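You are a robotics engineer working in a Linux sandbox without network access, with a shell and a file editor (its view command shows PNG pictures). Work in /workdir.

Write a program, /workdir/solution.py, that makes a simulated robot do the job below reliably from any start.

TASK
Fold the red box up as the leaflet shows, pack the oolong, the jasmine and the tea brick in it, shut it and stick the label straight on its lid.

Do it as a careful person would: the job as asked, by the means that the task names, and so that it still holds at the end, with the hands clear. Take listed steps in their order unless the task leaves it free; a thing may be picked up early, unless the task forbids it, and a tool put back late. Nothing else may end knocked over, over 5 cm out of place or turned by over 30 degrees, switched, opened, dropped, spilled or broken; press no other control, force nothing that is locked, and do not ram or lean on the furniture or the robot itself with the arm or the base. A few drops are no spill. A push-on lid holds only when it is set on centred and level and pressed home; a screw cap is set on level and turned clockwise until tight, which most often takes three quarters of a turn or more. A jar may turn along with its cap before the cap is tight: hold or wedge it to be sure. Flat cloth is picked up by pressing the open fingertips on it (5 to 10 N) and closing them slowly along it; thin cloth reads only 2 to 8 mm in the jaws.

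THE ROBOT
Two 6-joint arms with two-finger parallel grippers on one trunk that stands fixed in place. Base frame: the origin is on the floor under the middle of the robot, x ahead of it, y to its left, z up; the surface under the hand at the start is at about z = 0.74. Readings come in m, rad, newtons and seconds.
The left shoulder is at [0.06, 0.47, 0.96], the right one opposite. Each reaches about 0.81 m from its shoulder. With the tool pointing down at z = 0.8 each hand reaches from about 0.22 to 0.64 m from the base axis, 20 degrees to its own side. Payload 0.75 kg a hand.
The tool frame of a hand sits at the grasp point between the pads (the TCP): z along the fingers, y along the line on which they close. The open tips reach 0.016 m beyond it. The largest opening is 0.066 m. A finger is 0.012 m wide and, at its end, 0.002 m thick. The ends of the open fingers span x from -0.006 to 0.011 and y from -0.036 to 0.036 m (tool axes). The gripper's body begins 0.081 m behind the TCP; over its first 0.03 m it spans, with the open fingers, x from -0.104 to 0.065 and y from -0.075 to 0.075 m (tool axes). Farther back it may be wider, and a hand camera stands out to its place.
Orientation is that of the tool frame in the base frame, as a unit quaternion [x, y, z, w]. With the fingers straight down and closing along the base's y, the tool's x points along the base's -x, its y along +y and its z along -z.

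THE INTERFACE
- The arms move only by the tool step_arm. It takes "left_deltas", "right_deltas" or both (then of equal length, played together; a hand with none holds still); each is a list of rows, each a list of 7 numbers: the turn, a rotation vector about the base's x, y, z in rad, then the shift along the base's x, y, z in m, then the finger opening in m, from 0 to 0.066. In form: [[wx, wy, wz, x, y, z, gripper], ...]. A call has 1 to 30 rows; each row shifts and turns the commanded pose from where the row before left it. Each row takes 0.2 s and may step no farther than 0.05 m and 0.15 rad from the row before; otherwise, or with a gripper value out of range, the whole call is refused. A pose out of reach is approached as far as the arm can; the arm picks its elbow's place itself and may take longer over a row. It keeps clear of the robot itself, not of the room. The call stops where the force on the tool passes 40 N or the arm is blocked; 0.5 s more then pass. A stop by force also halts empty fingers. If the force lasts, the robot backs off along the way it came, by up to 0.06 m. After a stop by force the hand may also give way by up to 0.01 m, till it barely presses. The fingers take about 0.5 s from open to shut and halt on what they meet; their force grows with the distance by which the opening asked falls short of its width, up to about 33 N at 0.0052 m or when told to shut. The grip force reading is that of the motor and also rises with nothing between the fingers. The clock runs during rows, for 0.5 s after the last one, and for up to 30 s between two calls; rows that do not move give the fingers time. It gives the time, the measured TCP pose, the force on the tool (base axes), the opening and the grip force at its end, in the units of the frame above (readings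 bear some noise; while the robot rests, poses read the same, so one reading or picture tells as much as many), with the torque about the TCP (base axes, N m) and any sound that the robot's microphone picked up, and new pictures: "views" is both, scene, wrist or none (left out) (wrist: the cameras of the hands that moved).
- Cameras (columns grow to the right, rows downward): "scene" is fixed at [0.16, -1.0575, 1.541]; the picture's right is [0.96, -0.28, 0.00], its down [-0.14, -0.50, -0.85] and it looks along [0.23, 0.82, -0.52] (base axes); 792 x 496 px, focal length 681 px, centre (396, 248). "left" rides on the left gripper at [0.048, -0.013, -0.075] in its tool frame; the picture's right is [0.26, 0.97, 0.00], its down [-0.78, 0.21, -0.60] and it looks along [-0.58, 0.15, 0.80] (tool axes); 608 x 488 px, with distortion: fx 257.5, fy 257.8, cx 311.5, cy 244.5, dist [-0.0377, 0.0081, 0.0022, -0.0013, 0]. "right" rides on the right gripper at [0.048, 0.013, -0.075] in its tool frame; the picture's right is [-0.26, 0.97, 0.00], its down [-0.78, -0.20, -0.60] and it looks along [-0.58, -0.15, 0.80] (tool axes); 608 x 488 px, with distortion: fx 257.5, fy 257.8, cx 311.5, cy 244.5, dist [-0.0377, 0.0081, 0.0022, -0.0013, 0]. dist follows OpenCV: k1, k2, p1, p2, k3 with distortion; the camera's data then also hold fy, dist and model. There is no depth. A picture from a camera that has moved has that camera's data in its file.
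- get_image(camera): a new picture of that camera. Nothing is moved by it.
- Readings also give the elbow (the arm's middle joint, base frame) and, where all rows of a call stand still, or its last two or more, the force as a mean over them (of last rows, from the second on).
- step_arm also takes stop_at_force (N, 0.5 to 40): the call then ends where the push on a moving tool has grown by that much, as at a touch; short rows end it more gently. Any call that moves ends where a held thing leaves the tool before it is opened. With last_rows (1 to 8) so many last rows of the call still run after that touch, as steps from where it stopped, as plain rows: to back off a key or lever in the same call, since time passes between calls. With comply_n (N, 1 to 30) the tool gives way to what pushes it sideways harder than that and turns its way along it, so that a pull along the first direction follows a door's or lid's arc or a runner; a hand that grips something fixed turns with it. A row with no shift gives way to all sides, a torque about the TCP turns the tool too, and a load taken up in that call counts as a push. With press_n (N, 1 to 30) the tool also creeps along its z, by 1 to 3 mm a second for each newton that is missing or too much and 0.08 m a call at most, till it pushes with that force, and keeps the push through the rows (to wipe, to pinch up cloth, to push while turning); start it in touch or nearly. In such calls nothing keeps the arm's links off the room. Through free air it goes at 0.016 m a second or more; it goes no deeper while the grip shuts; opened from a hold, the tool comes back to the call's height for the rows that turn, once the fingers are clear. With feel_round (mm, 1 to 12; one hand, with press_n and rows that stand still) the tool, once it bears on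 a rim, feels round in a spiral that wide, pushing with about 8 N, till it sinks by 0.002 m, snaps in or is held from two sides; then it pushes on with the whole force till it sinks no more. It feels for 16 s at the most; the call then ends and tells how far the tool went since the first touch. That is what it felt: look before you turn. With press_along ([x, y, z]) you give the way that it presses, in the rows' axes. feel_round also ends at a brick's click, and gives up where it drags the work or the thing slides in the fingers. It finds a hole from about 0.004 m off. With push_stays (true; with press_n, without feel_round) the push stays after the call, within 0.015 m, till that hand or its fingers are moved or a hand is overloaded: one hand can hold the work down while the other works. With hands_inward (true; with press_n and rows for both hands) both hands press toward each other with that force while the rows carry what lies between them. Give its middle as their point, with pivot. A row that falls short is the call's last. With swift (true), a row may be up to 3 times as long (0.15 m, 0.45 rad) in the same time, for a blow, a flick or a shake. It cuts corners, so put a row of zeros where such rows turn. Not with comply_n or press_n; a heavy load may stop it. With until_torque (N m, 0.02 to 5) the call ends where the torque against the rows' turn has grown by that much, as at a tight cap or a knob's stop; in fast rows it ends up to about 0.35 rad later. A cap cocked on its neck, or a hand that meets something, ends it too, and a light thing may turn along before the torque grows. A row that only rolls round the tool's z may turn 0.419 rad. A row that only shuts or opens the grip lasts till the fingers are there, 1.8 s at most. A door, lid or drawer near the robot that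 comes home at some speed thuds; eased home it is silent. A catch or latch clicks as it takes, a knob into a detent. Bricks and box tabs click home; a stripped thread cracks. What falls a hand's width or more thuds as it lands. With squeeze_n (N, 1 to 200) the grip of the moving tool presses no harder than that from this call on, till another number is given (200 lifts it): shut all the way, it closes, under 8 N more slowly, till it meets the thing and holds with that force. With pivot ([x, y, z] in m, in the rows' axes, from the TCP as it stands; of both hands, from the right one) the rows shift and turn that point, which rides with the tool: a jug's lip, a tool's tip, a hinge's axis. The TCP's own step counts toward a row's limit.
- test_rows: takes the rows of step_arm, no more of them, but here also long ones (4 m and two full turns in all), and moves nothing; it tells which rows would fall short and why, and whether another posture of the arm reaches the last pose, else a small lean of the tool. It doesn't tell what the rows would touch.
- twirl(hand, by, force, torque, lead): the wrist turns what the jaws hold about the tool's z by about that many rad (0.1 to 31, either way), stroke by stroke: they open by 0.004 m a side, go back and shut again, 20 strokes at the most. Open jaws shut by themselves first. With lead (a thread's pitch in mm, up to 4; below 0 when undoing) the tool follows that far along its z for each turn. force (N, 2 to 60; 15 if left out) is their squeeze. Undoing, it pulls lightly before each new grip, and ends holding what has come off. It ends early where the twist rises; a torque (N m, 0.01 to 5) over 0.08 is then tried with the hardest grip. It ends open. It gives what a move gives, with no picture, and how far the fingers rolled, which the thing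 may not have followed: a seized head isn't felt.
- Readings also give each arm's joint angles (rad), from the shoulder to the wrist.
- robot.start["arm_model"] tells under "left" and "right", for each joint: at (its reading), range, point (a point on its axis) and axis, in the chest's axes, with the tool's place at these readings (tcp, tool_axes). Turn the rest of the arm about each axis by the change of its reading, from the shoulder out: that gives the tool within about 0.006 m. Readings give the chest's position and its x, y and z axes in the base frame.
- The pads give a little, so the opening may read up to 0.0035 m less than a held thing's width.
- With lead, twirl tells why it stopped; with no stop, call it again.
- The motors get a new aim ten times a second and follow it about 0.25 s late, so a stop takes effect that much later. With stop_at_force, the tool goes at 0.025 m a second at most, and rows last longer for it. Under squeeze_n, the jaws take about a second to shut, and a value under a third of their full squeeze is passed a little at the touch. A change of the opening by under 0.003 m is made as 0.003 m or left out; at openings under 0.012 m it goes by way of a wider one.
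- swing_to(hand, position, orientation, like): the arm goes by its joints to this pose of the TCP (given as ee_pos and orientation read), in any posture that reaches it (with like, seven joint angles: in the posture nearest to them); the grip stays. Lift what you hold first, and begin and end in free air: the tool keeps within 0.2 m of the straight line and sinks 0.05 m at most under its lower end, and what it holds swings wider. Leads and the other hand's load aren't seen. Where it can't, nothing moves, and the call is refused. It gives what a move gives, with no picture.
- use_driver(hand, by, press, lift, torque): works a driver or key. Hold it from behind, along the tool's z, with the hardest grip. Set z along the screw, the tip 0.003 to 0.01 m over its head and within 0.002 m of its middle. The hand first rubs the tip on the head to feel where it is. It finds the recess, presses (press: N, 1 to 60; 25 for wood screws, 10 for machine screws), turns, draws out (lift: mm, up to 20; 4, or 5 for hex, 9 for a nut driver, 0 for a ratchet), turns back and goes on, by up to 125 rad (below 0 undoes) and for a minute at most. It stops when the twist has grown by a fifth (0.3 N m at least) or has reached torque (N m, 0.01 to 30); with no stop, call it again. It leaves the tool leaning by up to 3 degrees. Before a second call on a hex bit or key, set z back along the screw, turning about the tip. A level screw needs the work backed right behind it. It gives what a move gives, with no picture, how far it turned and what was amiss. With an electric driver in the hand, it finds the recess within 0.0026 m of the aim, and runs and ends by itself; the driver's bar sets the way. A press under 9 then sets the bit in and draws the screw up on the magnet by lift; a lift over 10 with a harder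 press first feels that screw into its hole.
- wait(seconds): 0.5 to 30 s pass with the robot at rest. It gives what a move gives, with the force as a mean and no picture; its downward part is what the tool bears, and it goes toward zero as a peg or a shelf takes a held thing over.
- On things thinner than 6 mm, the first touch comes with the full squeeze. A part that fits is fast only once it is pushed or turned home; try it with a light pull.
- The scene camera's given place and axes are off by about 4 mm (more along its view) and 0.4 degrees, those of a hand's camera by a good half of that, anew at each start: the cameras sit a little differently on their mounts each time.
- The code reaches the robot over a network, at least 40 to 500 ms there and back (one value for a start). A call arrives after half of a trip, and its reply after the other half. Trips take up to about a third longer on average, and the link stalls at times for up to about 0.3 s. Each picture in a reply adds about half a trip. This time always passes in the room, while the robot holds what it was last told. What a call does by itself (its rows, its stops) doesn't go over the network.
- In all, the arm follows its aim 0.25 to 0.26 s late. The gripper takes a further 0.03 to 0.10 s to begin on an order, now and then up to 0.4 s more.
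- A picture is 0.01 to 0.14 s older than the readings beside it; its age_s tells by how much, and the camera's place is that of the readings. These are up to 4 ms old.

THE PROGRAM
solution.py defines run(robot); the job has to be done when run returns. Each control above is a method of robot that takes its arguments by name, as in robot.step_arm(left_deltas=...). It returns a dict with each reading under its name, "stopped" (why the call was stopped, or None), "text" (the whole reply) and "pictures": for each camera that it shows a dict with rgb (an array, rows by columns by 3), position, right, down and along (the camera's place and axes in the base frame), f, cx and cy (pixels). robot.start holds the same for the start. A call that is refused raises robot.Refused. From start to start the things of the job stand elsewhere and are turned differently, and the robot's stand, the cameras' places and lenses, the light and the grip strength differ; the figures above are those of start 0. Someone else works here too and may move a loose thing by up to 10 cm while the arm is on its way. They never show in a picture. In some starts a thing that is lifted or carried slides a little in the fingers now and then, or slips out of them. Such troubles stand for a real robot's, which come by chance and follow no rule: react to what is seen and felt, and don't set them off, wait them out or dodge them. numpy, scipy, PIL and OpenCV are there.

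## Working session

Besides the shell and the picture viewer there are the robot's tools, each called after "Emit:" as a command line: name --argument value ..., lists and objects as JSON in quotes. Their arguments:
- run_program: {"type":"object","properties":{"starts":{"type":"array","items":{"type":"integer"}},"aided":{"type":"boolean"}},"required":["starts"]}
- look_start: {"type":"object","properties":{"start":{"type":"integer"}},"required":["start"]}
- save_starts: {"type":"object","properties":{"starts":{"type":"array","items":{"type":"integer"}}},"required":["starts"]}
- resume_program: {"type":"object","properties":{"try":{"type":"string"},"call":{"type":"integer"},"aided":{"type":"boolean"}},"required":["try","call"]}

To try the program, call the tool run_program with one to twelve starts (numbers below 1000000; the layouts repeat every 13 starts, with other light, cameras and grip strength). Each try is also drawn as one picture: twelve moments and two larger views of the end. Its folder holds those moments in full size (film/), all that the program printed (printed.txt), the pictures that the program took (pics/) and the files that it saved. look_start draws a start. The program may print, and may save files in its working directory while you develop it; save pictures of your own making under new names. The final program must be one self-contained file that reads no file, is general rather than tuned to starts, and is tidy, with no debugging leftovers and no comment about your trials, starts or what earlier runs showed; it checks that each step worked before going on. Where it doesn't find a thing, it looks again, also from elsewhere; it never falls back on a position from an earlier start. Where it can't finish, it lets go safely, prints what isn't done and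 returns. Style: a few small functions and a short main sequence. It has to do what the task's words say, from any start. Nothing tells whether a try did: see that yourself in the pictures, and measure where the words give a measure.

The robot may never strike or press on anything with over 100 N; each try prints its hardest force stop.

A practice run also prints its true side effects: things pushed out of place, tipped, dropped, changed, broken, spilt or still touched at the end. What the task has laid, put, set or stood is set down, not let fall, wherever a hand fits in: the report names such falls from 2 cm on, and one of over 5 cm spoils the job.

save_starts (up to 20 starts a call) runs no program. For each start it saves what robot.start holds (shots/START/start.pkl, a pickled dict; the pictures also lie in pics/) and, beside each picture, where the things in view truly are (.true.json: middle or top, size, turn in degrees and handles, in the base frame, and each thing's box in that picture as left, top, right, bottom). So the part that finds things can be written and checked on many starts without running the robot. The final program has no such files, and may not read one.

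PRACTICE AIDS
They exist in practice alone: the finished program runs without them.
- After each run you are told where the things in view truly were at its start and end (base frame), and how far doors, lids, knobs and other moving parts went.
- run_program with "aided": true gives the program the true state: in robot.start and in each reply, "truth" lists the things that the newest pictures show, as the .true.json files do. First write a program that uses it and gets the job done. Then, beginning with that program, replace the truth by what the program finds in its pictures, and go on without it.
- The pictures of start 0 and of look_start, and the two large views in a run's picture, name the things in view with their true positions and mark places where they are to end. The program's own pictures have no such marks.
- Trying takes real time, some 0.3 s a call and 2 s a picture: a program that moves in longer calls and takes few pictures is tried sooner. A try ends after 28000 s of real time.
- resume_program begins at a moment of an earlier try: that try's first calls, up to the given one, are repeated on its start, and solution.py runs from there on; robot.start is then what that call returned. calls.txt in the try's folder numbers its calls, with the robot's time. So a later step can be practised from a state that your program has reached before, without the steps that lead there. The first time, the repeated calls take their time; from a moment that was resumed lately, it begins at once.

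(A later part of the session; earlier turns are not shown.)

```bash
cd /workdir && cat geo.py vis.py scan.py
```

```text
def crease_pose(a,heel,out,cam,skew,angle,width,lift=0.,grip=None,push=0.):
    """One fingertip at heel, the other one width away on a panel that has risen by angle."""
    out,cam=np.array(out,float),np.array(cam,float); c,s=cs(angle); ck,sk=cs(skew)
    span=out*c+UP*s; normal=UP*c-out*s
    point=np.array([*heel,2.6+lift])+span*width/2+normal*4.7*abs(sk)
    return a.pose(point,normal*ck+cam*sk,cam,width/1000 if grip is None else grip,(0,0,-push))
def astride(a,panel,ang,point,slant,cam,grip,away=0.,push=(0,0,0)):
    """The fingers on either face of a panel, the tips at point, the hand lying in its plane."""
    R,t=panel_poses(ang)[panel]; c,s=cs(slant); back=R@[c,s,0]
    return a.pose(R@[*point,0]+t*1000+UP*1.3+back*away,back,cam*(R@[-s,c,0]),grip,push)
def ear_pose(a,v,wall,ear,grip,away=0.,push=(0,0,0),slant=28,point=(112,78)):
    name,panel=('back','bearR') if v>0 else ('front','fearR')
    return astride(a,panel,{name:wall,panel:ear},(point[0],v*point[1]),v*slant,-v,grip,away,push)
def att(az,tilt,roll):
    """A hand's back and camera directions: it leans by tilt toward az; at roll 0 the camera is on its low side."""
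    M=rz(np.radians(az))@ry(np.radians(tilt))@rz(np.radians(roll))
    return M[:,2],M[:,0]
def hold_pose(a,u,v,lean,lift=0.,push=0.):
    return a.pose((u,v,5+lift),*att(*lean),.004,(0,0,-push))
def ear_point(v,ear,clear=5.5,r=33,z=18):
    c,s=cs(ear)
    return (90+r*c+clear*s,v*(54-r*s+clear*c),z)
def mix(a,b,f): return np.add(a,np.subtract(b,a)*np.clip(f,0,1))
def ear_poses(a,v,angles,P):
    out=[]
    for t in angles:
        c,s=cs(t)
        out.append(a.pose(ear_point(v,t,z=P[0]),*att(*mix(P[1:4],P[4:7],t/146)),0.,(-s,-v*c,0)))
    return out
def side_pose(a,u,z,tilt,width,tip=0):
    """Across the side wall, leaning outward by tilt; u and z place the outer fingertip if tip is 1."""
    c,s=cs(tilt); d=-tip*width/2
    return a.pose((u+c*d,-22,z-s*d),(s,-.1,c),(.1*s,1,.1*c),width/1000)
def side_grip(a,outer,top,inner,width=0,r=28):
    R,t=panel_poses({'outerR':outer,'topR':top,'innerR':inner})['innerR']; u,_,z=R[:,0]*(151+r)+t*1000
    return side_pose(a,u,z+1.3,90-outer-top-inner,width)
CATCH=((208,6,46),(193,6,42),(186,13,36),(176,21,28),(164,27,18),(155,29,12))
RAISE=((0,0,84),(30,3,55),(60,5,30),(88,5,13))
EAR_LEAN={1:(20,-5,37,124,-8,42,82),-1:(22,10,35,60,10,40,78)}
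def lid_pose(a,wall,grip,away=0.,push=0.): return astride(a,'lid',{'back':wall},(68,138),28,-1,grip,away,(0,0,-push))
def rim_pose(a,wall,grip,away=0.,push=0.): return astride(a,'front',{'front':wall},(55,-88),-90,1,grip,away,(0,0,-push))
def poke_pose(a,u,z,push=0.):
    """A fingertip inside the box at u and z, reaching across to the far side wall."""
    c,s=cs(45)
    return a.pose((3*c-u,-18,z-3*s),(s,0,c),(0,1,0),.006,(-push,0,0))
def fork_pose(a,u,z,lean=66,push=(0,0,0),width=44,roll=36):
    """From outside: the lower fingertip at u and z on the side wall, the upper finger over its ridge."""
    (c,s),(cr,sr)=cs(lean),cs(roll); low,v=np.array([c,0,-s]),np.array([0,1.,0])
    return a.pose(np.array([u,-20,z])-(cr*low-sr*v)*width/2,(s,0,c),cr*v+sr*low,width/1000,push)
FORK=((175,36),(150,36),(125,37),(105,38),(95,38))
POKE=((50,75),(50,40),(54,26),(60,19),(66,17))
def flap_poses(a,panel,point,angles,leans,ang={},clear=5.5):
    """Closed fingertips that push a flap round by its printed face; the hand's attitude goes through leans."""
    out=[]; leans=np.array(leans,float)
    for t in angles:
        R,o=panel_poses({'back':90,**ang,panel:t})[panel]
        lean=[np.interp(t,np.linspace(0,146,len(leans)),k) for k in leans.T]
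        out.append(a.pose(R@[*point,-clear]+o*1000+UP*1.3,*att(*lean),0.,R[:,2]))
    return out
WING_LEAN=((10,68,90),(-40,68,130))
TUCK_LEAN=((-55,19,45),(-95,37,160))
def tuck_grip(a,tuck,grip,away=0.):
    R,o=panel_poses({'back':90,'tuck':tuck})['tuck']; back=att(-62,62,0)[0]; back=unit(back-R[:,2]*(back@R[:,2])*.6)
    return a.pose(R@[25,230,0]+o*1000+UP*1.3+back*away,back,np.cross(back,-R[:,2]),grip)
def corner_pose(a,lid,width=28,steep=33,slant=15,away=0.,push=0.):
    """Astride a wing's crease: one fingertip on the lid, the other one on the wing."""
    R,o=panel_poses({'back':90,'lid':lid})['lid']; (c,s),(ck,sk)=cs(steep),cs(slant)
    back,across=R@[c*ck,sk,-s*ck],R@[s,0,c]
    return a.pose(R@[62,174,-1.3]+o*1000+UP*1.3+across*width/2+back*away,back,np.cross(across,back),width/1000,(0,0,-push))
def edge_pose(a,lid,tuck,steep,away=0.,push=0.,inset=26):
    """Astride the tuck flap's crease: one fingertip on the lid, the other one where it bends the flap to tuck."""
    R,o=panel_poses({'back':90,'lid':lid})['lid']; (c,s),(ct,st),(ck,sk)=cs(steep),cs(tuck),cs(np.interp(lid,(25,60),(24,10)))
    width=min((1.3+inset*st-1.3*ct)/max(-cs(tuck+steep)[0],.1),62); back,across=R@[sk,c*ck,-s*ck],R@[0,s,c]
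    return a.pose(R@[-12,202-inset,-1.3]+o*1000+UP*1.3+across*width/2+back*away,back,(1,0,0),width/1000,(0,0,-push))
def held_pose(xy,z,toward,grip,lean=20):
    """The grasp of a thing that stands at xy; the hand leans toward that bearing, its camera on top."""
    c,s=cs(lean); out=np.array([np.cos(toward),np.sin(toward),0]); back=UP*c+out*s
    return np.array([*xy[:2],TABLE+z])-out*s*.006,frame(-back,UP*s-out*c),grip
SLOTS={'oolong':(42,-15),'jasmine':(3,20),'tea brick':(-45,3)}
def stop_pose(a,gap=0.): return a.pose((12,56.5+gap,38),*att(*STOP),0.)
STOP=(26,49,91)
def label_pose(place,z,pitch,grip,away=0.,depth=.008):
    """Fingers over and under the near edge of a label that lies at place (x, y, turn)."""
    M=rz(place[2]); c,s=cs(pitch); ahead=M@[0,c,-s]
    return np.array([*place[:2],TABLE+z])+M@[0,depth-.023,0]-ahead*away,frame(ahead,M@[-1,0,0]),grip
def press_pose(a,u,v,z,push=0.,grip=0.): return a.pose((u,v,z),*att(*PRESS),grip,(0,0,-push))
PRESS=(18,30,170)
def shifted(pose,by): return (pose[0]+by,*pose[1:3])
def backed(pose,d): return shifted(pose,-pose[1][:,2]*d)
def raised(pose,d): return shifted(pose,UP*d)
def opened(pose,grip): return (*pose[:2],grip)
def homeward(a,xy): return np.array([.06-xy[0],.47*a.side-xy[1],0])
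def finger_pose(a,xy,z,lean,grip=.004,push=(0,0,0)):
    """Fingertips over xy, the hand leaning toward its shoulder."""
    c,s=cs(lean)
    return np.array([*xy[:2],TABLE+z]),frame(-UP*c-unit(homeward(a,xy))*s,(-1,0,0)),grip,np.array(push,float)
def gaze_pose(a,x,y,z,ahead,inward,roll): return np.array([x,y*a.side,z]),frame([ahead,-a.side*inward,-1],[-np.cos(roll),a.side*np.sin(roll),0]),OPEN
def low_pose(a,v,wall,grip,away=0.): return ear_pose(a,v,wall,46-wall/12,grip,away,slant=15 if v>0 else 6,point=(113,80))
OVER=((56,22),(75,13),(90,5),(105,-5),(120,-14),(135,-21),(149,-27))
def high_pose(a,v,wall,grip,away=0.,push=0.): return ear_pose(a,v,wall,np.interp(wall,*zip(*OVER)),grip,away,(0,0,-push),34 if v>0 else 27,(116,84))
# ---------------------------------------------------------------- the blank
CARD=0.0026
def _mirror(poly): return [(-u,v) for u,v in poly][::-1]
def _sym(half): return half+_mirror(half)
def _flip(poly): return [(u,-v) for u,v in poly][::-1]
_EAR=[(90,54.5),(135,54.5),(138.5,58),(138.5,85),(114,100),(90,101)]
_SIDE={'outer':('base',93.3,[(93.3,-52.7),(144.3,-52.7),(144.3,52.7),(93.3,52.7)]),
       'top':('outer',144.3,[(144.3,-49.7),(151,-49.5),(151,49.5),(144.3,49.7)]),
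       'inner':('top',151,[(151,-49.5),(201,-46.5),(201,46.5),(151,49.5)]),
       'bear':('back',90,_EAR),'fear':('front',90,_flip(_EAR)),
       'wing':('lid',82.5,[(82.5,105),(94,109.5),(108,121.5),(118,135),(126,150),(126,184),(82.5,198)])}
PANELS={'base':(None,None,None,_sym([(93.3,-51.5),(93.3,51.5)])),
        'front':('base',(0,-51.5),(-1,0,0),_sym([(0,-92),(7.8,-95.2),(11,-103),(90,-103),(90,-51.5)])),
        'back':('base',(0,51.5),(1,0,0),_sym([(90,51.5),(90,102.1)])),
        'lid':('back',(0,102.1),(1,0,0),_sym([(82.5,102.1),(82.5,202)])),
        'tuck':('lid',(0,202),(1,0,0),_sym([(78.5,202),(78.5,229.5),(76,239),(69,246.5),(58.5,249.5)]))}
for _n,(_p,_u,_poly) in _SIDE.items():
    for _s,_k in ((1,'R'),(-1,'L')):
        PANELS[_n+_k]=(_p+_k if _p in _SIDE else _p,(_s*_u,0),(0,-_s,0),_poly if _s>0 else _mirror(_poly))
def panel_poses(ang):
    T={}
    for n,(par,piv,axis,_) in PANELS.items():
        if par is None: T[n]=(np.eye(3),np.zeros(3)); continue
        Rp,tp=T[par]; a=np.radians(ang.get(n,0.)); R=rx(a*axis[0]) if axis[0] else ry(a*axis[1]); c=np.array([*piv,0])/1000
        T[n]=(Rp@R,tp+Rp@(c-R@c))
    return T
def _samples(step=4.):
    S=[]
    for k,(n,(_,_,_,poly)) in enumerate(PANELS.items()):
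        P=np.array(poly,float)
        for a,b in zip(P,np.roll(P,-1,0)):
            L=np.linalg.norm(b-a)
            if L<3: continue
            m=max(1,int(L/step)); t=(b-a)/L
            for f in (np.arange(m)+.5)/m: S.append([k,*((a+f*(b-a))/1000),*t])
    return np.array(S)
SAMPLES=_samples(); SK=SAMPLES[:,0].astype(int)
def model_points(ang):
    T=panel_poses(ang); Rs=np.array([T[n][0] for n in PANELS])[SK]; ts=np.array([T[n][1] for n in PANELS])[SK]
    return ts+np.einsum('nij,nj->ni',Rs[:,:,:2],SAMPLES[:,1:3]),np.einsum('nij,nj->ni',Rs[:,:,:2],SAMPLES[:,3:5]),Rs[:,:,2]
class View:
    def __init__(s,pic):
        s.rgb=np.asarray(pic['rgb']); s.p=np.array(pic['position'],float)
        U,_,Vt=np.linalg.svd(np.array([pic['right'],pic['down'],pic['along']]).T); s.R=U@Vt
        s.f=np.array([pic['f'],pic.get('fy',pic['f'])]); s.c=np.array([pic['cx'],pic['cy']])-0.5; s.dist=pic.get('dist',[0]*5)
        s.h,s.w=s.rgb.shape[:2]
        im=cv2.GaussianBlur(s.rgb.astype(np.float32),(0,0),0.8); s.im=im
        r,g,b=np.moveaxis(im+6,2,0)
        s.redness=np.log(r/g)-0.35*np.log(g/b)
        s.bright=im.max(2); s.hidden=np.zeros((s.h,s.w),np.uint8)
    def classify(s):
        kind=np.where(s.redness>0.43,1.,np.where(s.bright>70,-1.,0.))*(s.bright>42)*(s.hidden==0)
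        s.kind=cv2.resize(kind.astype(np.float32),(s.w//4,s.h//4),interpolation=cv2.INTER_AREA)
    def pix(s,Q):
        z=np.maximum(Q[...,2],0.005); x=Q[...,0]/z; y=Q[...,1]/z; k1,k2,p1,p2,_=s.dist
        r=np.minimum(x*x+y*y,4.); g=1+k1*r+k2*r*r
        cx,cy=np.clip(x,-2,2),np.clip(y,-2,2)
        return np.stack([x*g+2*p1*cx*cy+p2*(r+2*cx*cx),y*g+p1*(r+2*cy*cy)+2*p2*cx*cy],-1)*s.f+s.c
    def project(s,P): return s.pix((np.asarray(P)-s.p)@s.R)
    def rays(s,px):
        px=np.asarray(px,float).reshape(-1,2); t=(px-s.c)/s.f; x=t.copy()
        for _ in range(6): x+=t-(s.pix(np.c_[x,np.ones(len(x))])-s.c)/s.f
        return np.c_[x,np.ones(len(x))]@s.R.T
    def on_plane(s,px,z):
        d=s.rays(px); return s.p+d*((z-s.p[2])/d[:,2])[:,None]
def sample(img,px):
    return cv2.remap(img,px[...,0].astype(np.float32),px[...,1].astype(np.float32),cv2.INTER_LINEAR,borderMode=cv2.BORDER_REPLICATE)
def silhouette(view,Q,N):
    m=np.zeros((view.h,view.w),np.uint8)
    for side in (-1,0,1):
        q=Q+side*N*CARD/2; px=np.clip(view.pix(q)*8,-1e5,1e5).astype(np.int32)
        for k in range(len(PANELS)):
            a=px[(SK==k)&(q[:,2]>0.01)]
            if len(a)>2: cv2.fillPoly(m,[a],1,shift=3)
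    return m
def edge_matches(view,A,o,ang,reach):
    P,T,N=model_points(ang); Q,T,N=P@A.T+o,T@A.T,N@A.T
    px=view.pix(Q); t=view.pix(Q+T*1e-3)-px; t/=np.linalg.norm(t,axis=1)[:,None]+1e-9
    n=np.c_[t[:,1],-t[:,0]]
    n*=-np.sign(((view.pix(Q+np.cross(N,T)*1e-3)-px)*n).sum(1))[:,None]
    side=np.sign(((view.pix(Q+N*1e-3)-px)*n).sum(1))
    px=view.pix(Q+side[:,None]*N*CARD/2)
    i=np.flatnonzero((Q[:,2]>0.02)&(px>3).all(1)&(px<[view.w-4,view.h-4]).all(1))
    if len(i): i=i[sample(silhouette(view,Q,N).astype(np.float32),px[i,None]+n[i,None]*np.array([2.2,3.5,5.])[:,None]).max(1)<0.3]
    if len(i)==0: return i,side[i],n[i],px[i]
    d=np.arange(-reach-4,reach+4.1,1.); line=px[i,None]+n[i,None]*d[:,None]
    red=sample(view.redness,line)
    lit=(sample(view.bright,line)>42)&(sample(view.hidden,line)==0)&(line>0).all(2)&(line<[view.w-1,view.h-1]).all(2)
    a,b=red[:,:-8],red[:,8:]; slope=np.maximum(red[:,3:-5]-red[:,5:-3],0)
    good=(np.maximum(a,red[:,2:-6])>0.5)&(np.minimum(b,red[:,6:-2])<0.36)&(a>0.36)&lit[:,:-8]&lit[:,8:]
    score=np.where(good,slope/(1+(d[4:-4]/reach)**2),0)
    j=score.argmax(1); found=score.max(1)>0.04
    w=np.where(np.abs(np.arange(score.shape[1])-j[:,None])<=2,slope**2,0)+1e-12
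    off=(w*d[4:-4]).sum(1)/w.sum(1)
    i,off=i[found],off[found]
    return i,side[i],n[i],px[i]+n[i]*off[:,None]
def fit_box(view,A0,o0,S,ang,free):
    """Box pose in the camera's axes and the free fold angles, from the red outline."""
    names=list(free); x=np.zeros(6+len(names)); prior=np.zeros((len(x),len(x)))
    prior[:6,:6]=np.linalg.inv(S); prior[6:,6:]=np.diag([free[n]**-2. for n in names]); eps=np.r_[[1e-5]*6,[1e-3]*len(names)]
    def state(x):
        D=expm(x[:3])
        return D@A0,D@o0+x[3:6],{**ang,**{n:ang.get(n,0)+x[6+k] for k,n in enumerate(names)}}
    for reach in (36,28,20,14,10,7,5,4,3):
        i,side,n,tgt=edge_matches(view,*state(x),reach)
        if len(i)<12: return None
        def res(x):
            A,o,a=state(x); P,_,N=model_points(a)
            return ((view.pix((P[i]+side[:,None]*N[i]*CARD/2)@A.T+o)-tgt)*n).sum(1)
        r0=res(x); J=np.stack([(res(x+d)-r0)/e for e,d in zip(eps,np.diag(eps))],1); dx=np.zeros(len(x))
        for it in range(5):
            c=max(0.8,reach/(2+it)); w=1/(1+((r0+J@dx)/c)**2)**2/(c*c*8)
            H=J.T@(J*w[:,None])+prior; dx=-np.linalg.solve(H,J.T@(w*r0)+prior@x)
        x=x+dx; r=r0+J@dx
    A,o,a=state(x); cov=np.linalg.inv(H)
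    return dict(A=A,o=o,ang=a,n=int((np.abs(r)<1.5).sum()),rms=float(np.sqrt(np.mean(np.minimum(r*r,4)))),cov=cov,x=x,sd={n:cov[6+k,6+k]**.5 for k,n in enumerate(names)})
def _corners(poly,step=20.):
    P=np.array(poly,float)
    return np.vstack([np.linspace(a,b,int(np.linalg.norm(b-a)/step)+1,endpoint=False) for a,b in zip(P,np.roll(P,-1,0))])/1000
CORNERS={n:_corners(p[3]) for n,p in PANELS.items()}
def cover(view,A,o,poses):
    """The box as this view would show it, at a quarter of the picture's size."""
    m=np.zeros(view.kind.shape,np.uint8)
    Q=np.vstack([CORNERS[n]@R[:,:2].T+t for n,(R,t) in poses.items()])@A.T+o
    px=np.clip((view.pix(Q)-1.5)*2,-1e5,1e5).astype(np.int32); k=0
    for C in CORNERS.values():
        a=px[k:k+len(C)][Q[k:k+len(C),2]>0.01]; k+=len(C)
        if len(a)>2: cv2.fillPoly(m,[a],1,shift=3)
    return m
# ---------------------------------------------------------------- looking round
LOOKOUTS=((.42,.14,.98,.35,.1,0),(.44,.36,.98,.35,0,0),(.27,.42,.98,-.1,0,0))
FURTHER=((.3,.2,1.,0,.2,1.),(.5,.25,1.02,.5,0,1.),(.35,.52,1.,.2,0,-.8))
CLOSE_LOOKS=((-.1,.14,.92,0,.1,.3),(-.04,.13,.87,.2,.5,1.5),(-.15,.13,.87,.6,.1,.5),(0,.15,.87,-.3,.4,1.3),(-.06,.2,.87,.1,.9,2.2))
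TOP=plan_grid((.5,0),(.32,.6),.004)
def block(place,lo,hi): return grid(lo,hi,.015)@rz(place[2]).T+[place[0],place[1],TABLE]
def note(g,name,place):
    """Remember where a thing stands, also as something to keep clear of."""
    g.things[name]=place; l,w,h=SIZE[name]
    g.fixed[name]=block(place,(-l/2,-w/2,h if name=='label' else h/2),(l/2,w/2,h))
    if name=='label': g.fixed['feeder']=block(place,(-.06,0,.03),(.06,.12,.08))
def tour(g,stations):
    views=[]
    for station in stations:
        g.move({a:gaze_pose(a,*station) for a in g.arms},step=.045,joint=True)
        views+=[g.look(a) for a in g.arms]
    return views+[g.look()]
def refresh(g,views):
    for v in views: v.p,v.R=g.camera(v,g.x)
    return views
def find_blank(g):
    """Find the flat box, and tune the arms' and cameras' places by its outline. Returns the views taken."""
    views=[g.look(a,g.robot.start['pictures'][a.name]) for a in g.arms]
    for v in views: g.fit_fingers(v)
    for stations in (LOOKOUTS,FURTHER):
        views+=tour(g,stations); score,box=spot_blank(refresh(g,views))
        if score>.4: break
    else: raise Failed('no flat red box is in sight')
    g.x[36:]=box; g.P[36:,36:]=np.diag([.012,.012,.06])**2
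    for v in views[::-1]: g.track(v)
    x,y=np.clip(centred(g.x[36:])[:2],(.37,-.04),(.45,.06))
    for dx,dy,*rest in CLOSE_LOOKS:
        g.move({a:gaze_pose(a,x+dx,a.side*y+dy,*rest) for a in g.arms},step=.04,joint=True)
        pair=[g.look(a) for a in g.arms]; views+=pair
        if g.match(pair,g.x[36:],{})<.6: fit(g,pair)
        else:
            for v in pair: g.track(v)
    return refresh(g,views)
def apart(g,name,plan):
    """Where in a plan the thing may be: clear of the others."""
    allowed=np.ones(plan.shape[:2],bool)
    for other,points in g.fixed.items():
        if other!=name and (other,name)!=('feeder','label'):
            allowed&=KDTree(points[:,:2]).query(plan,distance_upper_bound=.02)[0]>.012+.006*(other=='leaflet')
    return allowed
def find_thing(g,views,name):
    score,place=spot(views,name,TOP,apart(g,name,TOP))
    if score<(.55 if name=='label' else .33): return False
    place=spot_closely(views,name,place)[1]
    if name=='label':
        wood=mosaic(views,'wood',place[:2]+turned(grid((-.03,-.09),(.03,.09),.06),place[2]).reshape(3,-1,2))[0]
        place[2]+=np.pi*(wood[:,0].mean()<wood[:,-1].mean())
    note(g,name,place)
    return True
def survey(g):
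    views=find_blank(g); g.edge,g.free,foot=map_table(views)
    if len(foot): g.fixed['leaflet']=np.vstack([np.c_[foot[::3]+(back,0),np.full(len(foot[::3]),TABLE+z)] for back,z in [(z*.3,z) for z in np.arange(0,.3,.02)]+[(b,0) for b in np.arange(.1,.3,.02)]])
    for stations in ((),FURTHER):
        if stations: views+=tour(g,stations)
        missing=[name for name in ('label','oolong','tea brick','jasmine') if name not in g.things and not find_thing(g,views,name)]
        if not missing: break
    else: raise Failed('not found: '+', '.join(missing))
    g.goal=work_place(g); rest(g,*g.arms)
def rest(g,*arms):
    for a in arms:
        R=rz(g.goal[2]); back,camera=(R@(d*(-a.side,1,1)) for d in att(-20,4,5))
        travel(g,a,(np.r_[g.goal[:2],TABLE]+R@(-a.side*.185,-.045,.185),frame(-back,camera),OPEN))
def fit(g,views,**free):
    """Fit the box and the given folds to the views, searching farther afield if it is not where it was."""
    score,box,ang=g.search(views,g.x[36:],free,.016)
    if score<.5:
        around=sorted(g.x[36:]+grid((-.11,-.11,-.4),(.11,.11,.4),.03)[::9],key=lambda b:-g.match(views,b,g.ang))
        found=max((g.search(views,b,free,.016) for b in around[:3]),key=lambda r:r[0])
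        if found[0]>score+.1: score,box,ang=found
    g.x[36:]=box; g.ang.update(ang); g.loosen(.004,.03)
    for v in views: g.track(v,{n:4 for n in free})
    return score
def locate(g,*arms,**free): return fit(g,[g.look(a) for a in arms or g.arms],**free)
def stand_back(g,**free):
    """Take both hands away, find the box anew and measure the given folds."""
    rest(g,*g.arms); locate(g,**free)
    return [g.ang[name] for name in free]
def see(g,*arms,**free):
    """Refine the box's place and the given folds from close by; fails if the box has been moved."""
    views=[g.look(a) for a in arms]; g.loosen(.005,.02)
    if g.match(views,g.x[36:],g.ang)<.55:
        was=g.x[36:38].copy(); fit(g,views,**free)
        if np.linalg.norm(g.x[36:38]-was)>.02: raise Failed('the box has moved')
    else:
        for v in views: g.track(v,free)
    return g.match(refresh(g,views),g.x[36:],g.ang)
```

```bash
cd /workdir && cat carry.py room.py; cat e.py ed.py off.py chk.py
```

```text
# ---------------------------------------------------------------- carrying the tea
def hand_for(g,name): return g.left if g.things[name][1]>-.15 else g.right
def grip_height(name): return .008 if name=='tea brick' else .022
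def nearest(points,others): return KDTree(np.asarray(others)[:,:2]).query(np.asarray(points)[:,:2])[0]
def look_again(g,name,views,reach):
    """Find a thing near where it was; returns how far off it is, or None if it is not to be seen."""
    old=g.things[name]; plan=plan_grid(old[:2],(reach+.05,)*2,.003)
    score,place=spot(views,name,plan,apart(g,name,plan)&(np.abs(plan-old[:2]).max(2)<reach))
    if score<(.6 if name=='label' else .5 if name=='tea brick' else .27): return None
    place=spot_closely(views,name,place)[1]; place[2]=old[2]+wrap(2*(place[2]-old[2]))/2
    note(g,name,place)
    return np.linalg.norm(place[:2]-old[:2])
def seek(g,a,name):
    """Look for a thing from above its last place, then all over the table."""
    x=g.things[name]; xy=x[:2]+homeward(a,x)[:2]*max(0,1-.5/np.linalg.norm(homeward(a,x))); views=[]
    for d in (-.04,.04):
        travel(g,a,finger_pose(a,xy+(0,d),.22,12,OPEN)); views.append(g.look(a))
    if look_again(g,name,views,.14) is not None: return
    for b in g.arms: travel(g,b,gaze_pose(b,*LOOKOUTS[0]))
    for stations in (LOOKOUTS,FURTHER):
        views+=tour(g,stations)
        if find_thing(g,views,name): return
    raise Failed(f'the {name} is not to be found')
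def carry_poses(g,name,to,toward,bearing,lean):
    """From over the thing to where it is set down; into the box by way of its side."""
    start=g.things[name]; z=grip_height(name); a=hand_for(g,name); inside=np.abs(g.local(np.r_[to[:2],0])[:2]).max()<80
    via=g.at(-.16e3*a.side,-35) if inside else to
    crowd=np.vstack([p for n,p in g.fixed.items() if n!=name])
    lift=.014 if nearest(np.linspace(start[:2],via[:2],20),crowd).min()>.055 else .046
    way=[(start,.055,toward,OPEN),(start,0,toward,OPEN),(start,lift,toward,0),(via,lift,bearing,0)]
    way+=[(via,.067,bearing,0),(to,.067,bearing,0),(to,CARD-.001,bearing,0)] if inside else [(to,-.001,bearing,0)]
    return [held_pose(xy,z+up,b,grip,lean) for xy,up,b,grip in way]
def choose_grasp(g,name,to,bearings,leans):
    """The best margin for carrying a thing, and the bearings and lean of the hand that give it."""
    a=hand_for(g,name); points=np.vstack([box_points(g,g.ang),*(p for n,p in g.fixed.items() if n!=name)])
    towards=g.things[name][2]+np.radians(range(0,360,180 if name=='tea brick' else 20))
    def margin(poses): return min(merit(a,poses,points),25)
    grasps=sorted(((margin(carry_poses(g,name,to,t,t,lean)[:2]),t,lean) for t in towards for lean in leans),reverse=True)[:8]
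    options=[(min(m,margin(carry_poses(g,name,to,t,b,lean)))+.2*m-abs(wrap(b-t)),(t,b,lean)) for m,t,lean in grasps for b in bearings]
    return max(options)
def carry(g,name,to,grasp):
    """Take a thing up and set it down at to. Returns False if it has moved or slipped, having found it anew."""
    a=hand_for(g,name); poses=carry_poses(g,name,to,*grasp); turn=g.things[name][2]
    travel(g,a,poses[0],poses[1:]); off=look_again(g,name,[g.look(a)],.05)
    if off is None: seek(g,a,name)
    if off is None or off>.02 or (name=='tea brick' and abs(g.things[name][2]-turn)>.3): return False
    poses=carry_poses(g,name,to,grasp[0]+(g.things[name][2]-turn)*(name=='tea brick'),*grasp[1:])
    try:
        g.move({a:poses[:2]},step=.012); g.settle(a)
        g.move({a:opened(poses[1],0)},free=False,hold=4,squeeze_n=25); a.load=.045
        for way,step in ((poses[2:3],.012),(poses[3:-1],.02),(poses[-1:],.01)):
            if not .017<a.width<.051: raise Failed(f'the {name} is not in the hand')
            g.move({a:way},free=False,step=step); g.things[name]=np.r_[a.tip()[0][:2],0]
    except Failed:
        back_off(g,a); seek(g,a,name)
        return False
    loose=opened(poses[-1],a.width+.008); a.load=0
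    g.move({a:loose},free=False,hold=2,squeeze_n=200); g.move({a:raised(loose,.06)},step=.015)
    note(g,name,np.r_[to[:2],grasp[1]]); g.move({a:opened(raised(loose,.075),OPEN)})
    if look_again(g,name,[g.look(a)],.03) is None: seek(g,a,name)
    return True
def back_off(g,a):
    """Stop pushing, let go and rise straight up."""
    p,R=a.tip(); a.load=0
    g.move({a:(p,R,min(a.width+.02,OPEN))},free=False,hold=3,squeeze_n=200)
    for up in (UP*.07-R[:,2]*.03,UP*.07,-R[:,2]*.07):
        if a.solve(p+up,R) is not None: return g.move({a:(p+up,R)},free=False,step=.015)
def parking(g,name,zone):
    """The nearest bare place within easy reach, out of the zone and away from all else."""
    a=hand_for(g,name); places=PLAN[::2,::2][cv2.erode(g.free.astype(np.uint8),np.ones((19,19)))[::2,::2]>0]
    reach=np.linalg.norm(places-(.06,.47*a.side),axis=1); crowd=np.vstack([p for n,p in g.fixed.items() if n!=name])
    margin=np.minimum.reduce([.14-np.abs(reach-.38),nearest(places,zone)-.022-np.hypot(*SIZE[name][:2])/2,nearest(places,crowd)-.06])
    if margin.max()<0: raise Failed(f'there is no room to put the {name} aside')
    return places[(np.linalg.norm(places-g.things[name][:2],axis=1)-20*np.minimum(margin,.02)).argmin()]
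def fetch(g,name,zone):
    """Make a thing easier to grasp: move its neighbour away, or else draw it nearer under the fingertips."""
    a=hand_for(g,name); x=g.things[name]; track=[x[:2]+unit(homeward(a,x))[:2]*d for d in np.arange(0,.13,.012)]
    for other in SLOTS:
        if other!=name and not packed(g,other) and nearest(track,g.fixed[other]).min()<.06: return park(g,other,np.vstack([zone,track]),False)
    hover(g,{a:track},SIZE[name][2],.016); pull(g,{a:track},SIZE[name][2],.016,5)
    note(g,name,np.r_[track[-1],x[2]]); seek(g,a,name)
def park(g,name,zone,may_fetch=True):
    for _ in range(6):
        to=parking(g,name,zone); margin,grasp=choose_grasp(g,name,to,np.radians((60,90,120,240,270,300) if name=='tea brick' else range(0,360,45)),(0,20,35))
        if margin<2 and may_fetch: fetch(g,name,zone)
        elif carry(g,name,to,grasp): return
    raise Failed(f'the {name} cannot be put aside')
def clear_away(g,zone):
    """Put aside what stands in the zone; says whether anything did."""
    names=[name for name in SLOTS if nearest(g.fixed[name],zone).min()<.02]
    for name in sorted(names,key=lambda name:g.things[name][0]):
        if nearest(g.fixed[name],zone).min()<.02: park(g,name,zone)
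    return bool(names)
def packed(g,name):
    u,v,_=g.local(np.r_[g.things[name][:2],0])
    return abs(u)<60 and abs(v)<30
def pack(g,name):
    zone=g.x[36:38]+turned(grid((-.2,-.1),(.2,.1),.02),g.x[38])
    for _ in range(6):
        stand_back(g,lid=5)
        if packed(g,name): return
        to=g.at(*SLOTS[name]); margin,grasp=choose_grasp(g,name,to,[g.x[38]-np.pi/2],(20,28))
        if margin<2: park(g,name,zone)
        elif carry(g,name,to,grasp) and packed(g,name): return
    raise Failed(f'the {name} does not go into the box')
def pack_tea(g):
    for name in SLOTS: pack(g,name)
    stand_back(g,lid=5)
# ---------------------------------------------------------------- keeping clear
def grid(lo,hi,step):
    return np.stack(np.meshgrid(*[np.linspace(a,b,int((b-a)/step)+2 if b>a else 1) for a,b in zip(lo,hi)],indexing='ij'),-1).reshape(-1,len(lo))
def _sheet(poly):
    P=np.array(poly,np.float32); inner=[p for p in grid(P.min(0),P.max(0),16) if cv2.pointPolygonTest(P,tuple(map(float,p)),True)>4]
    return np.vstack([_corners(poly,8.),np.reshape(inner,(-1,2))/1000])
SHEETS={n:_sheet(p[3]) for n,p in PANELS.items()}
CUBE=grid((-1,-1,-1),(1,1,1),3)
def hand_parts(side,width):
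    """Middles and half sizes of the blocks that enclose a hand, in its tool axes; the fingers come last."""
    h=width*500
    B=[(-22,22,-75,75,-105,-81),(-28,28,-32,32,-215,-105),(-104,-22,-22,22,-135,-84),(22,65,-13*side-14,-13*side+14,-98,-70)]
    for x0,x1,t,z0,z1 in ((-20,20,34,-81,-55),(-16,17,26,-55,-30),(-12,15,17,-30,-9),(-7,12,10,-9,6),(-3,10,4,6,16)):
        B+=[(x0,x1,h,h+t,z0,z1),(x0,x1,-h-t,-h,z0,z1)]
    B=np.reshape(B,(-1,3,2))/1000
    return B.mean(2),np.ptp(B,axis=2)/2
def hand_points(a,q,width):
    p,R=a.tool(q); mid,half=hand_parts(a.side,width)
    return p+np.vstack([m+grid(-h,h,.022) for m,h in zip(mid,half)])@R.T
def box_points(g,ang,skip=()):
    Rb,tb=g.box()
    P=[SHEETS[n]@R[:,:2].T+t for n,(R,t) in panel_poses(ang).items() if n not in skip and (R[2,2]<.999 or t[2]>.002)]
    return np.vstack([np.zeros((0,3)),*P])@Rb.T+tb
def gaps(a,q,width,points):
    """How far each block of the hand stays from the points, the table and the robot's own platform."""
    p,R=a.tool(q); mid,half=hand_parts(a.side,width)
    L=(points-p)@R; L=L[(np.abs(L+[.02,0,.1])<[.15,.14,.18]).all(1)]
    C=p+(mid[:,None]+half[:,None]*CUBE)@R.T
    d=np.minimum(C[...,2]-TABLE,np.maximum(C[...,0]-.17,C[...,2]-.84)).min(1)
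    if len(L): d=np.minimum(d,np.linalg.norm(np.maximum(np.abs(L[:,None]-mid)-half,0),axis=2).min(0))
    return np.minimum(d,.06)
def obstacles(g,a):
    b=g.other(a)
    return np.vstack([box_points(g,g.ang),hand_points(b,b.q,b.width),*g.fixed.values()])
def flipped(q): return np.r_[q[:3],wrap(q[3]+np.pi),-q[4],wrap(q[5]+np.pi)]
def turns_over(qa,qb): return qa[4]*qb[4]<0 or (min(abs(qa[4]),abs(qb[4]))<.25 and abs(qa[3]-qb[3])>.5)
def waypoints(a,goal):
    """Postures by way of which a hand may get from where it is to goal."""
    nodes=[a.aim,goal]
    for q in (a.aim,goal):
        p,R=a.tip(q); home=unit(homeward(a,p))
        nodes+=[a.solve(p+d,R,q) for d in (UP*.05,UP*.12,-R[:,2]*.07,(-.03,0,.04),UP*.08+home*.08,UP*.16+home*.12)]
    nodes+=[np.array([q0,-.1,1.5,0,q4,0]) for q0 in (.4,.8) for q4 in (1.2,.5,-.5)]
    nodes+=[np.r_[.6,-.1,1.4,q[3:]] for q in (a.aim,goal)]
    return [q for q in nodes if q is not None]
def shortest(cost,free):
    """The cheapest chain from node 0 to node 1 all of whose steps are free, or None."""
    known=set()
    while True:
        length,before=dijkstra(np.where(np.isfinite(cost),cost,0),indices=0,return_predecessors=True)
        if np.isinf(length[1]): return None
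        chain=[1]
        while chain[0]: chain.insert(0,before[chain[0]])
        for step in zip(chain,chain[1:]):
            if step not in known and not free(*step): cost[step]=np.inf; break
            known.add(step)
        else: return chain
def route(g,a,goal,width):
    """The shortest chain of joint moves to goal, by way of raised poses, that keeps clear of everything."""
    points=obstacles(g,a); width=max(width,a.grip)
    def gap(q):
        d=gaps(a,q,width,points).min(); p=a.tip(q)[0]
        return min(d,p[2]-TABLE-.03,np.linalg.norm(points-p,axis=1).min()-a.load) if a.load else d
    nodes=np.array(waypoints(a,goal)); room=[gap(q) for q in nodes]
    def free(i,j):
        qa,qb=nodes[i],nodes[j]; n=int(np.abs(qb-qa)@[30,30,20,10,12,6])+2
        want=margin+.018*turns_over(qa,qb)
        return all(gap(qa+(qb-qa)*k/n)>min(want,room[i]+growth*k,room[j]+growth*(n-k))-.004 for k in range(1,n))
    for margin,growth in ((.022,.002),(.014,.001),(.008,0)):
        cost=np.abs(nodes[:,None]-nodes)@[3,3,2,1,1,.5]+.3
        cost[:,[k>1 and d<margin for k,d in enumerate(room)]]=np.inf
        if chain:=shortest(cost,free): return nodes[chain[1:]]
    raise Failed(f'the {a.name} hand finds no free way')
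def travel(g,a,pose,then=()):
    """Through free air to a pose, in a posture from which the hand can go on to the poses in then."""
    goal=a.posture([pose,*then]); width=a.grip if pose[2] is None else pose[2]; way=[]
    def run():
        if way: g.move({a:[(*a.tip(q),width,np.zeros(3),q) for q in way]},step=.045,turn=.14,joint=True)
        way.clear()
    for q in route(g,a,goal,width):
        if a.adrift or turns_over(way[-1] if way else a.aim,q): run(); a.swing(q)
        else: way.append(q)
    if not way and abs(a.grip-width)>.002: way.append(goal)
    run()
    if np.linalg.norm(a.error())>.01: a.swing(goal)
def ease(qs):
    """Degrees that the joints keep from their limits, a straight elbow and a straight wrist."""
    d=np.degrees(qs)
    return min(d[:,2].min()-40,np.abs(d[:,4]).min()-10,(np.degrees(HI)-d)[:,[1,2,4]].min()*1.5,(d-np.degrees(LO))[:,4].min()*1.5,172-np.abs(d[:,[3,5]]).max())
def merit(a,poses,points):
    """The least margin, in mm or degrees, with which the hand can go through the poses."""
    options=a.postures(poses)
    if not options: return -50.
    qs=max(options,key=ease); q=qs[0]; least=ease(qs)
    for pose in poses:
        q=a.solve(*pose[:2],q); d=gaps(a,q,pose[2] or 0,points)*1000
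        least=min(least,d[:4].min()-4,d[4:-4].min()+8,d[-4:].min()+14)
    return least
_call=Rig.call
def _c(s,rows,**k):
    r=_call(s,rows,**k); b=s.right
    log('    ',sys._getframe(1).f_code.co_name,[a.name[0] for a in rows],'F',ints(b.force),'T',np.round(b.torque*10),'q',ints(np.degrees(b.q)),hands(s))
    return r
Rig.call=_c
@trial
def run(g,L,R): lift_wall(g,-1)
def sub(f,a,b,n=1):
    s=open(f).read(); assert s.count(a)>=1,(f,a); assert n==0 or s.count(a)==n,(f,a,s.count(a)); open(f,'w').write(s.replace(a,b))
def put(f,name,new):
    """Replace a top-level function (up to the next top-level statement)."""
    import re
    s=open(f).read(); i=s.index('def '+name+'('); m=re.search(r'\n(?=\S)',s[i:]); j=i+m.end() if m else len(s)
    open(f,'w').write(s[:i]+new.lstrip('\n')+s[j:])
for _f in 'core vis room find geo scan shift carry job'.split(): exec(open(f'/workdir/{_f}.py').read())
_d=open('/workdir/dev.py').read(); exec(_d[:_d.index('class Counter')])
def ints(x): return '('+' '.join(f'{v:.0f}' for v in x)+')'
class Fake:
    start={s+k:v for s in('left','right') for k,v in(('_joint angles',[.9,.2,0,1.3,0,1.6,.9]),('_gripper_width',.066),('_wrist_force',[0,0,0]))}
def load(k):
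    d=pickle.load(open(f'/workdir/sv/{k}.pkl','rb')); g=Rig(Fake); V=[]
    for v in d['views']:
        a={'left':g.left,'right':g.right}.get(v['name'])
        if a: a.q,a.width=v['q'],v['width']
        V.append(g.look(a,v['pic']))
    return g,V,d['truth']
def ready(k):
    g,V,T=load(k); g.x,g.P=pickle.load(open(f'/workdir/sv/c{k}.pkl','rb')); refresh(g,V); return g,V,T
def topview(im): return np.ascontiguousarray(im[::-1,::-1])
def thaw(f):
    import zlib; d=pickle.loads(zlib.decompress(open(f,'rb').read())); g=Rig(Fake); g.__dict__.update(d['rig']); g.fixed={k:v.astype(float) for k,v in g.fixed.items()}
    for a,s in zip(g.arms,d['arms']): a.__dict__.update(s)
    return g
exec(open('/workdir/off.py').read())
def rig(cx=.373,cy=.029,yaw=-93.4,**ang):
    g=Rig(Fake); g.x[36:]=cx,cy,np.radians(yaw); g.ang=dict(ang); g.goal=np.array([.373,.029,-1.63]); return g
```

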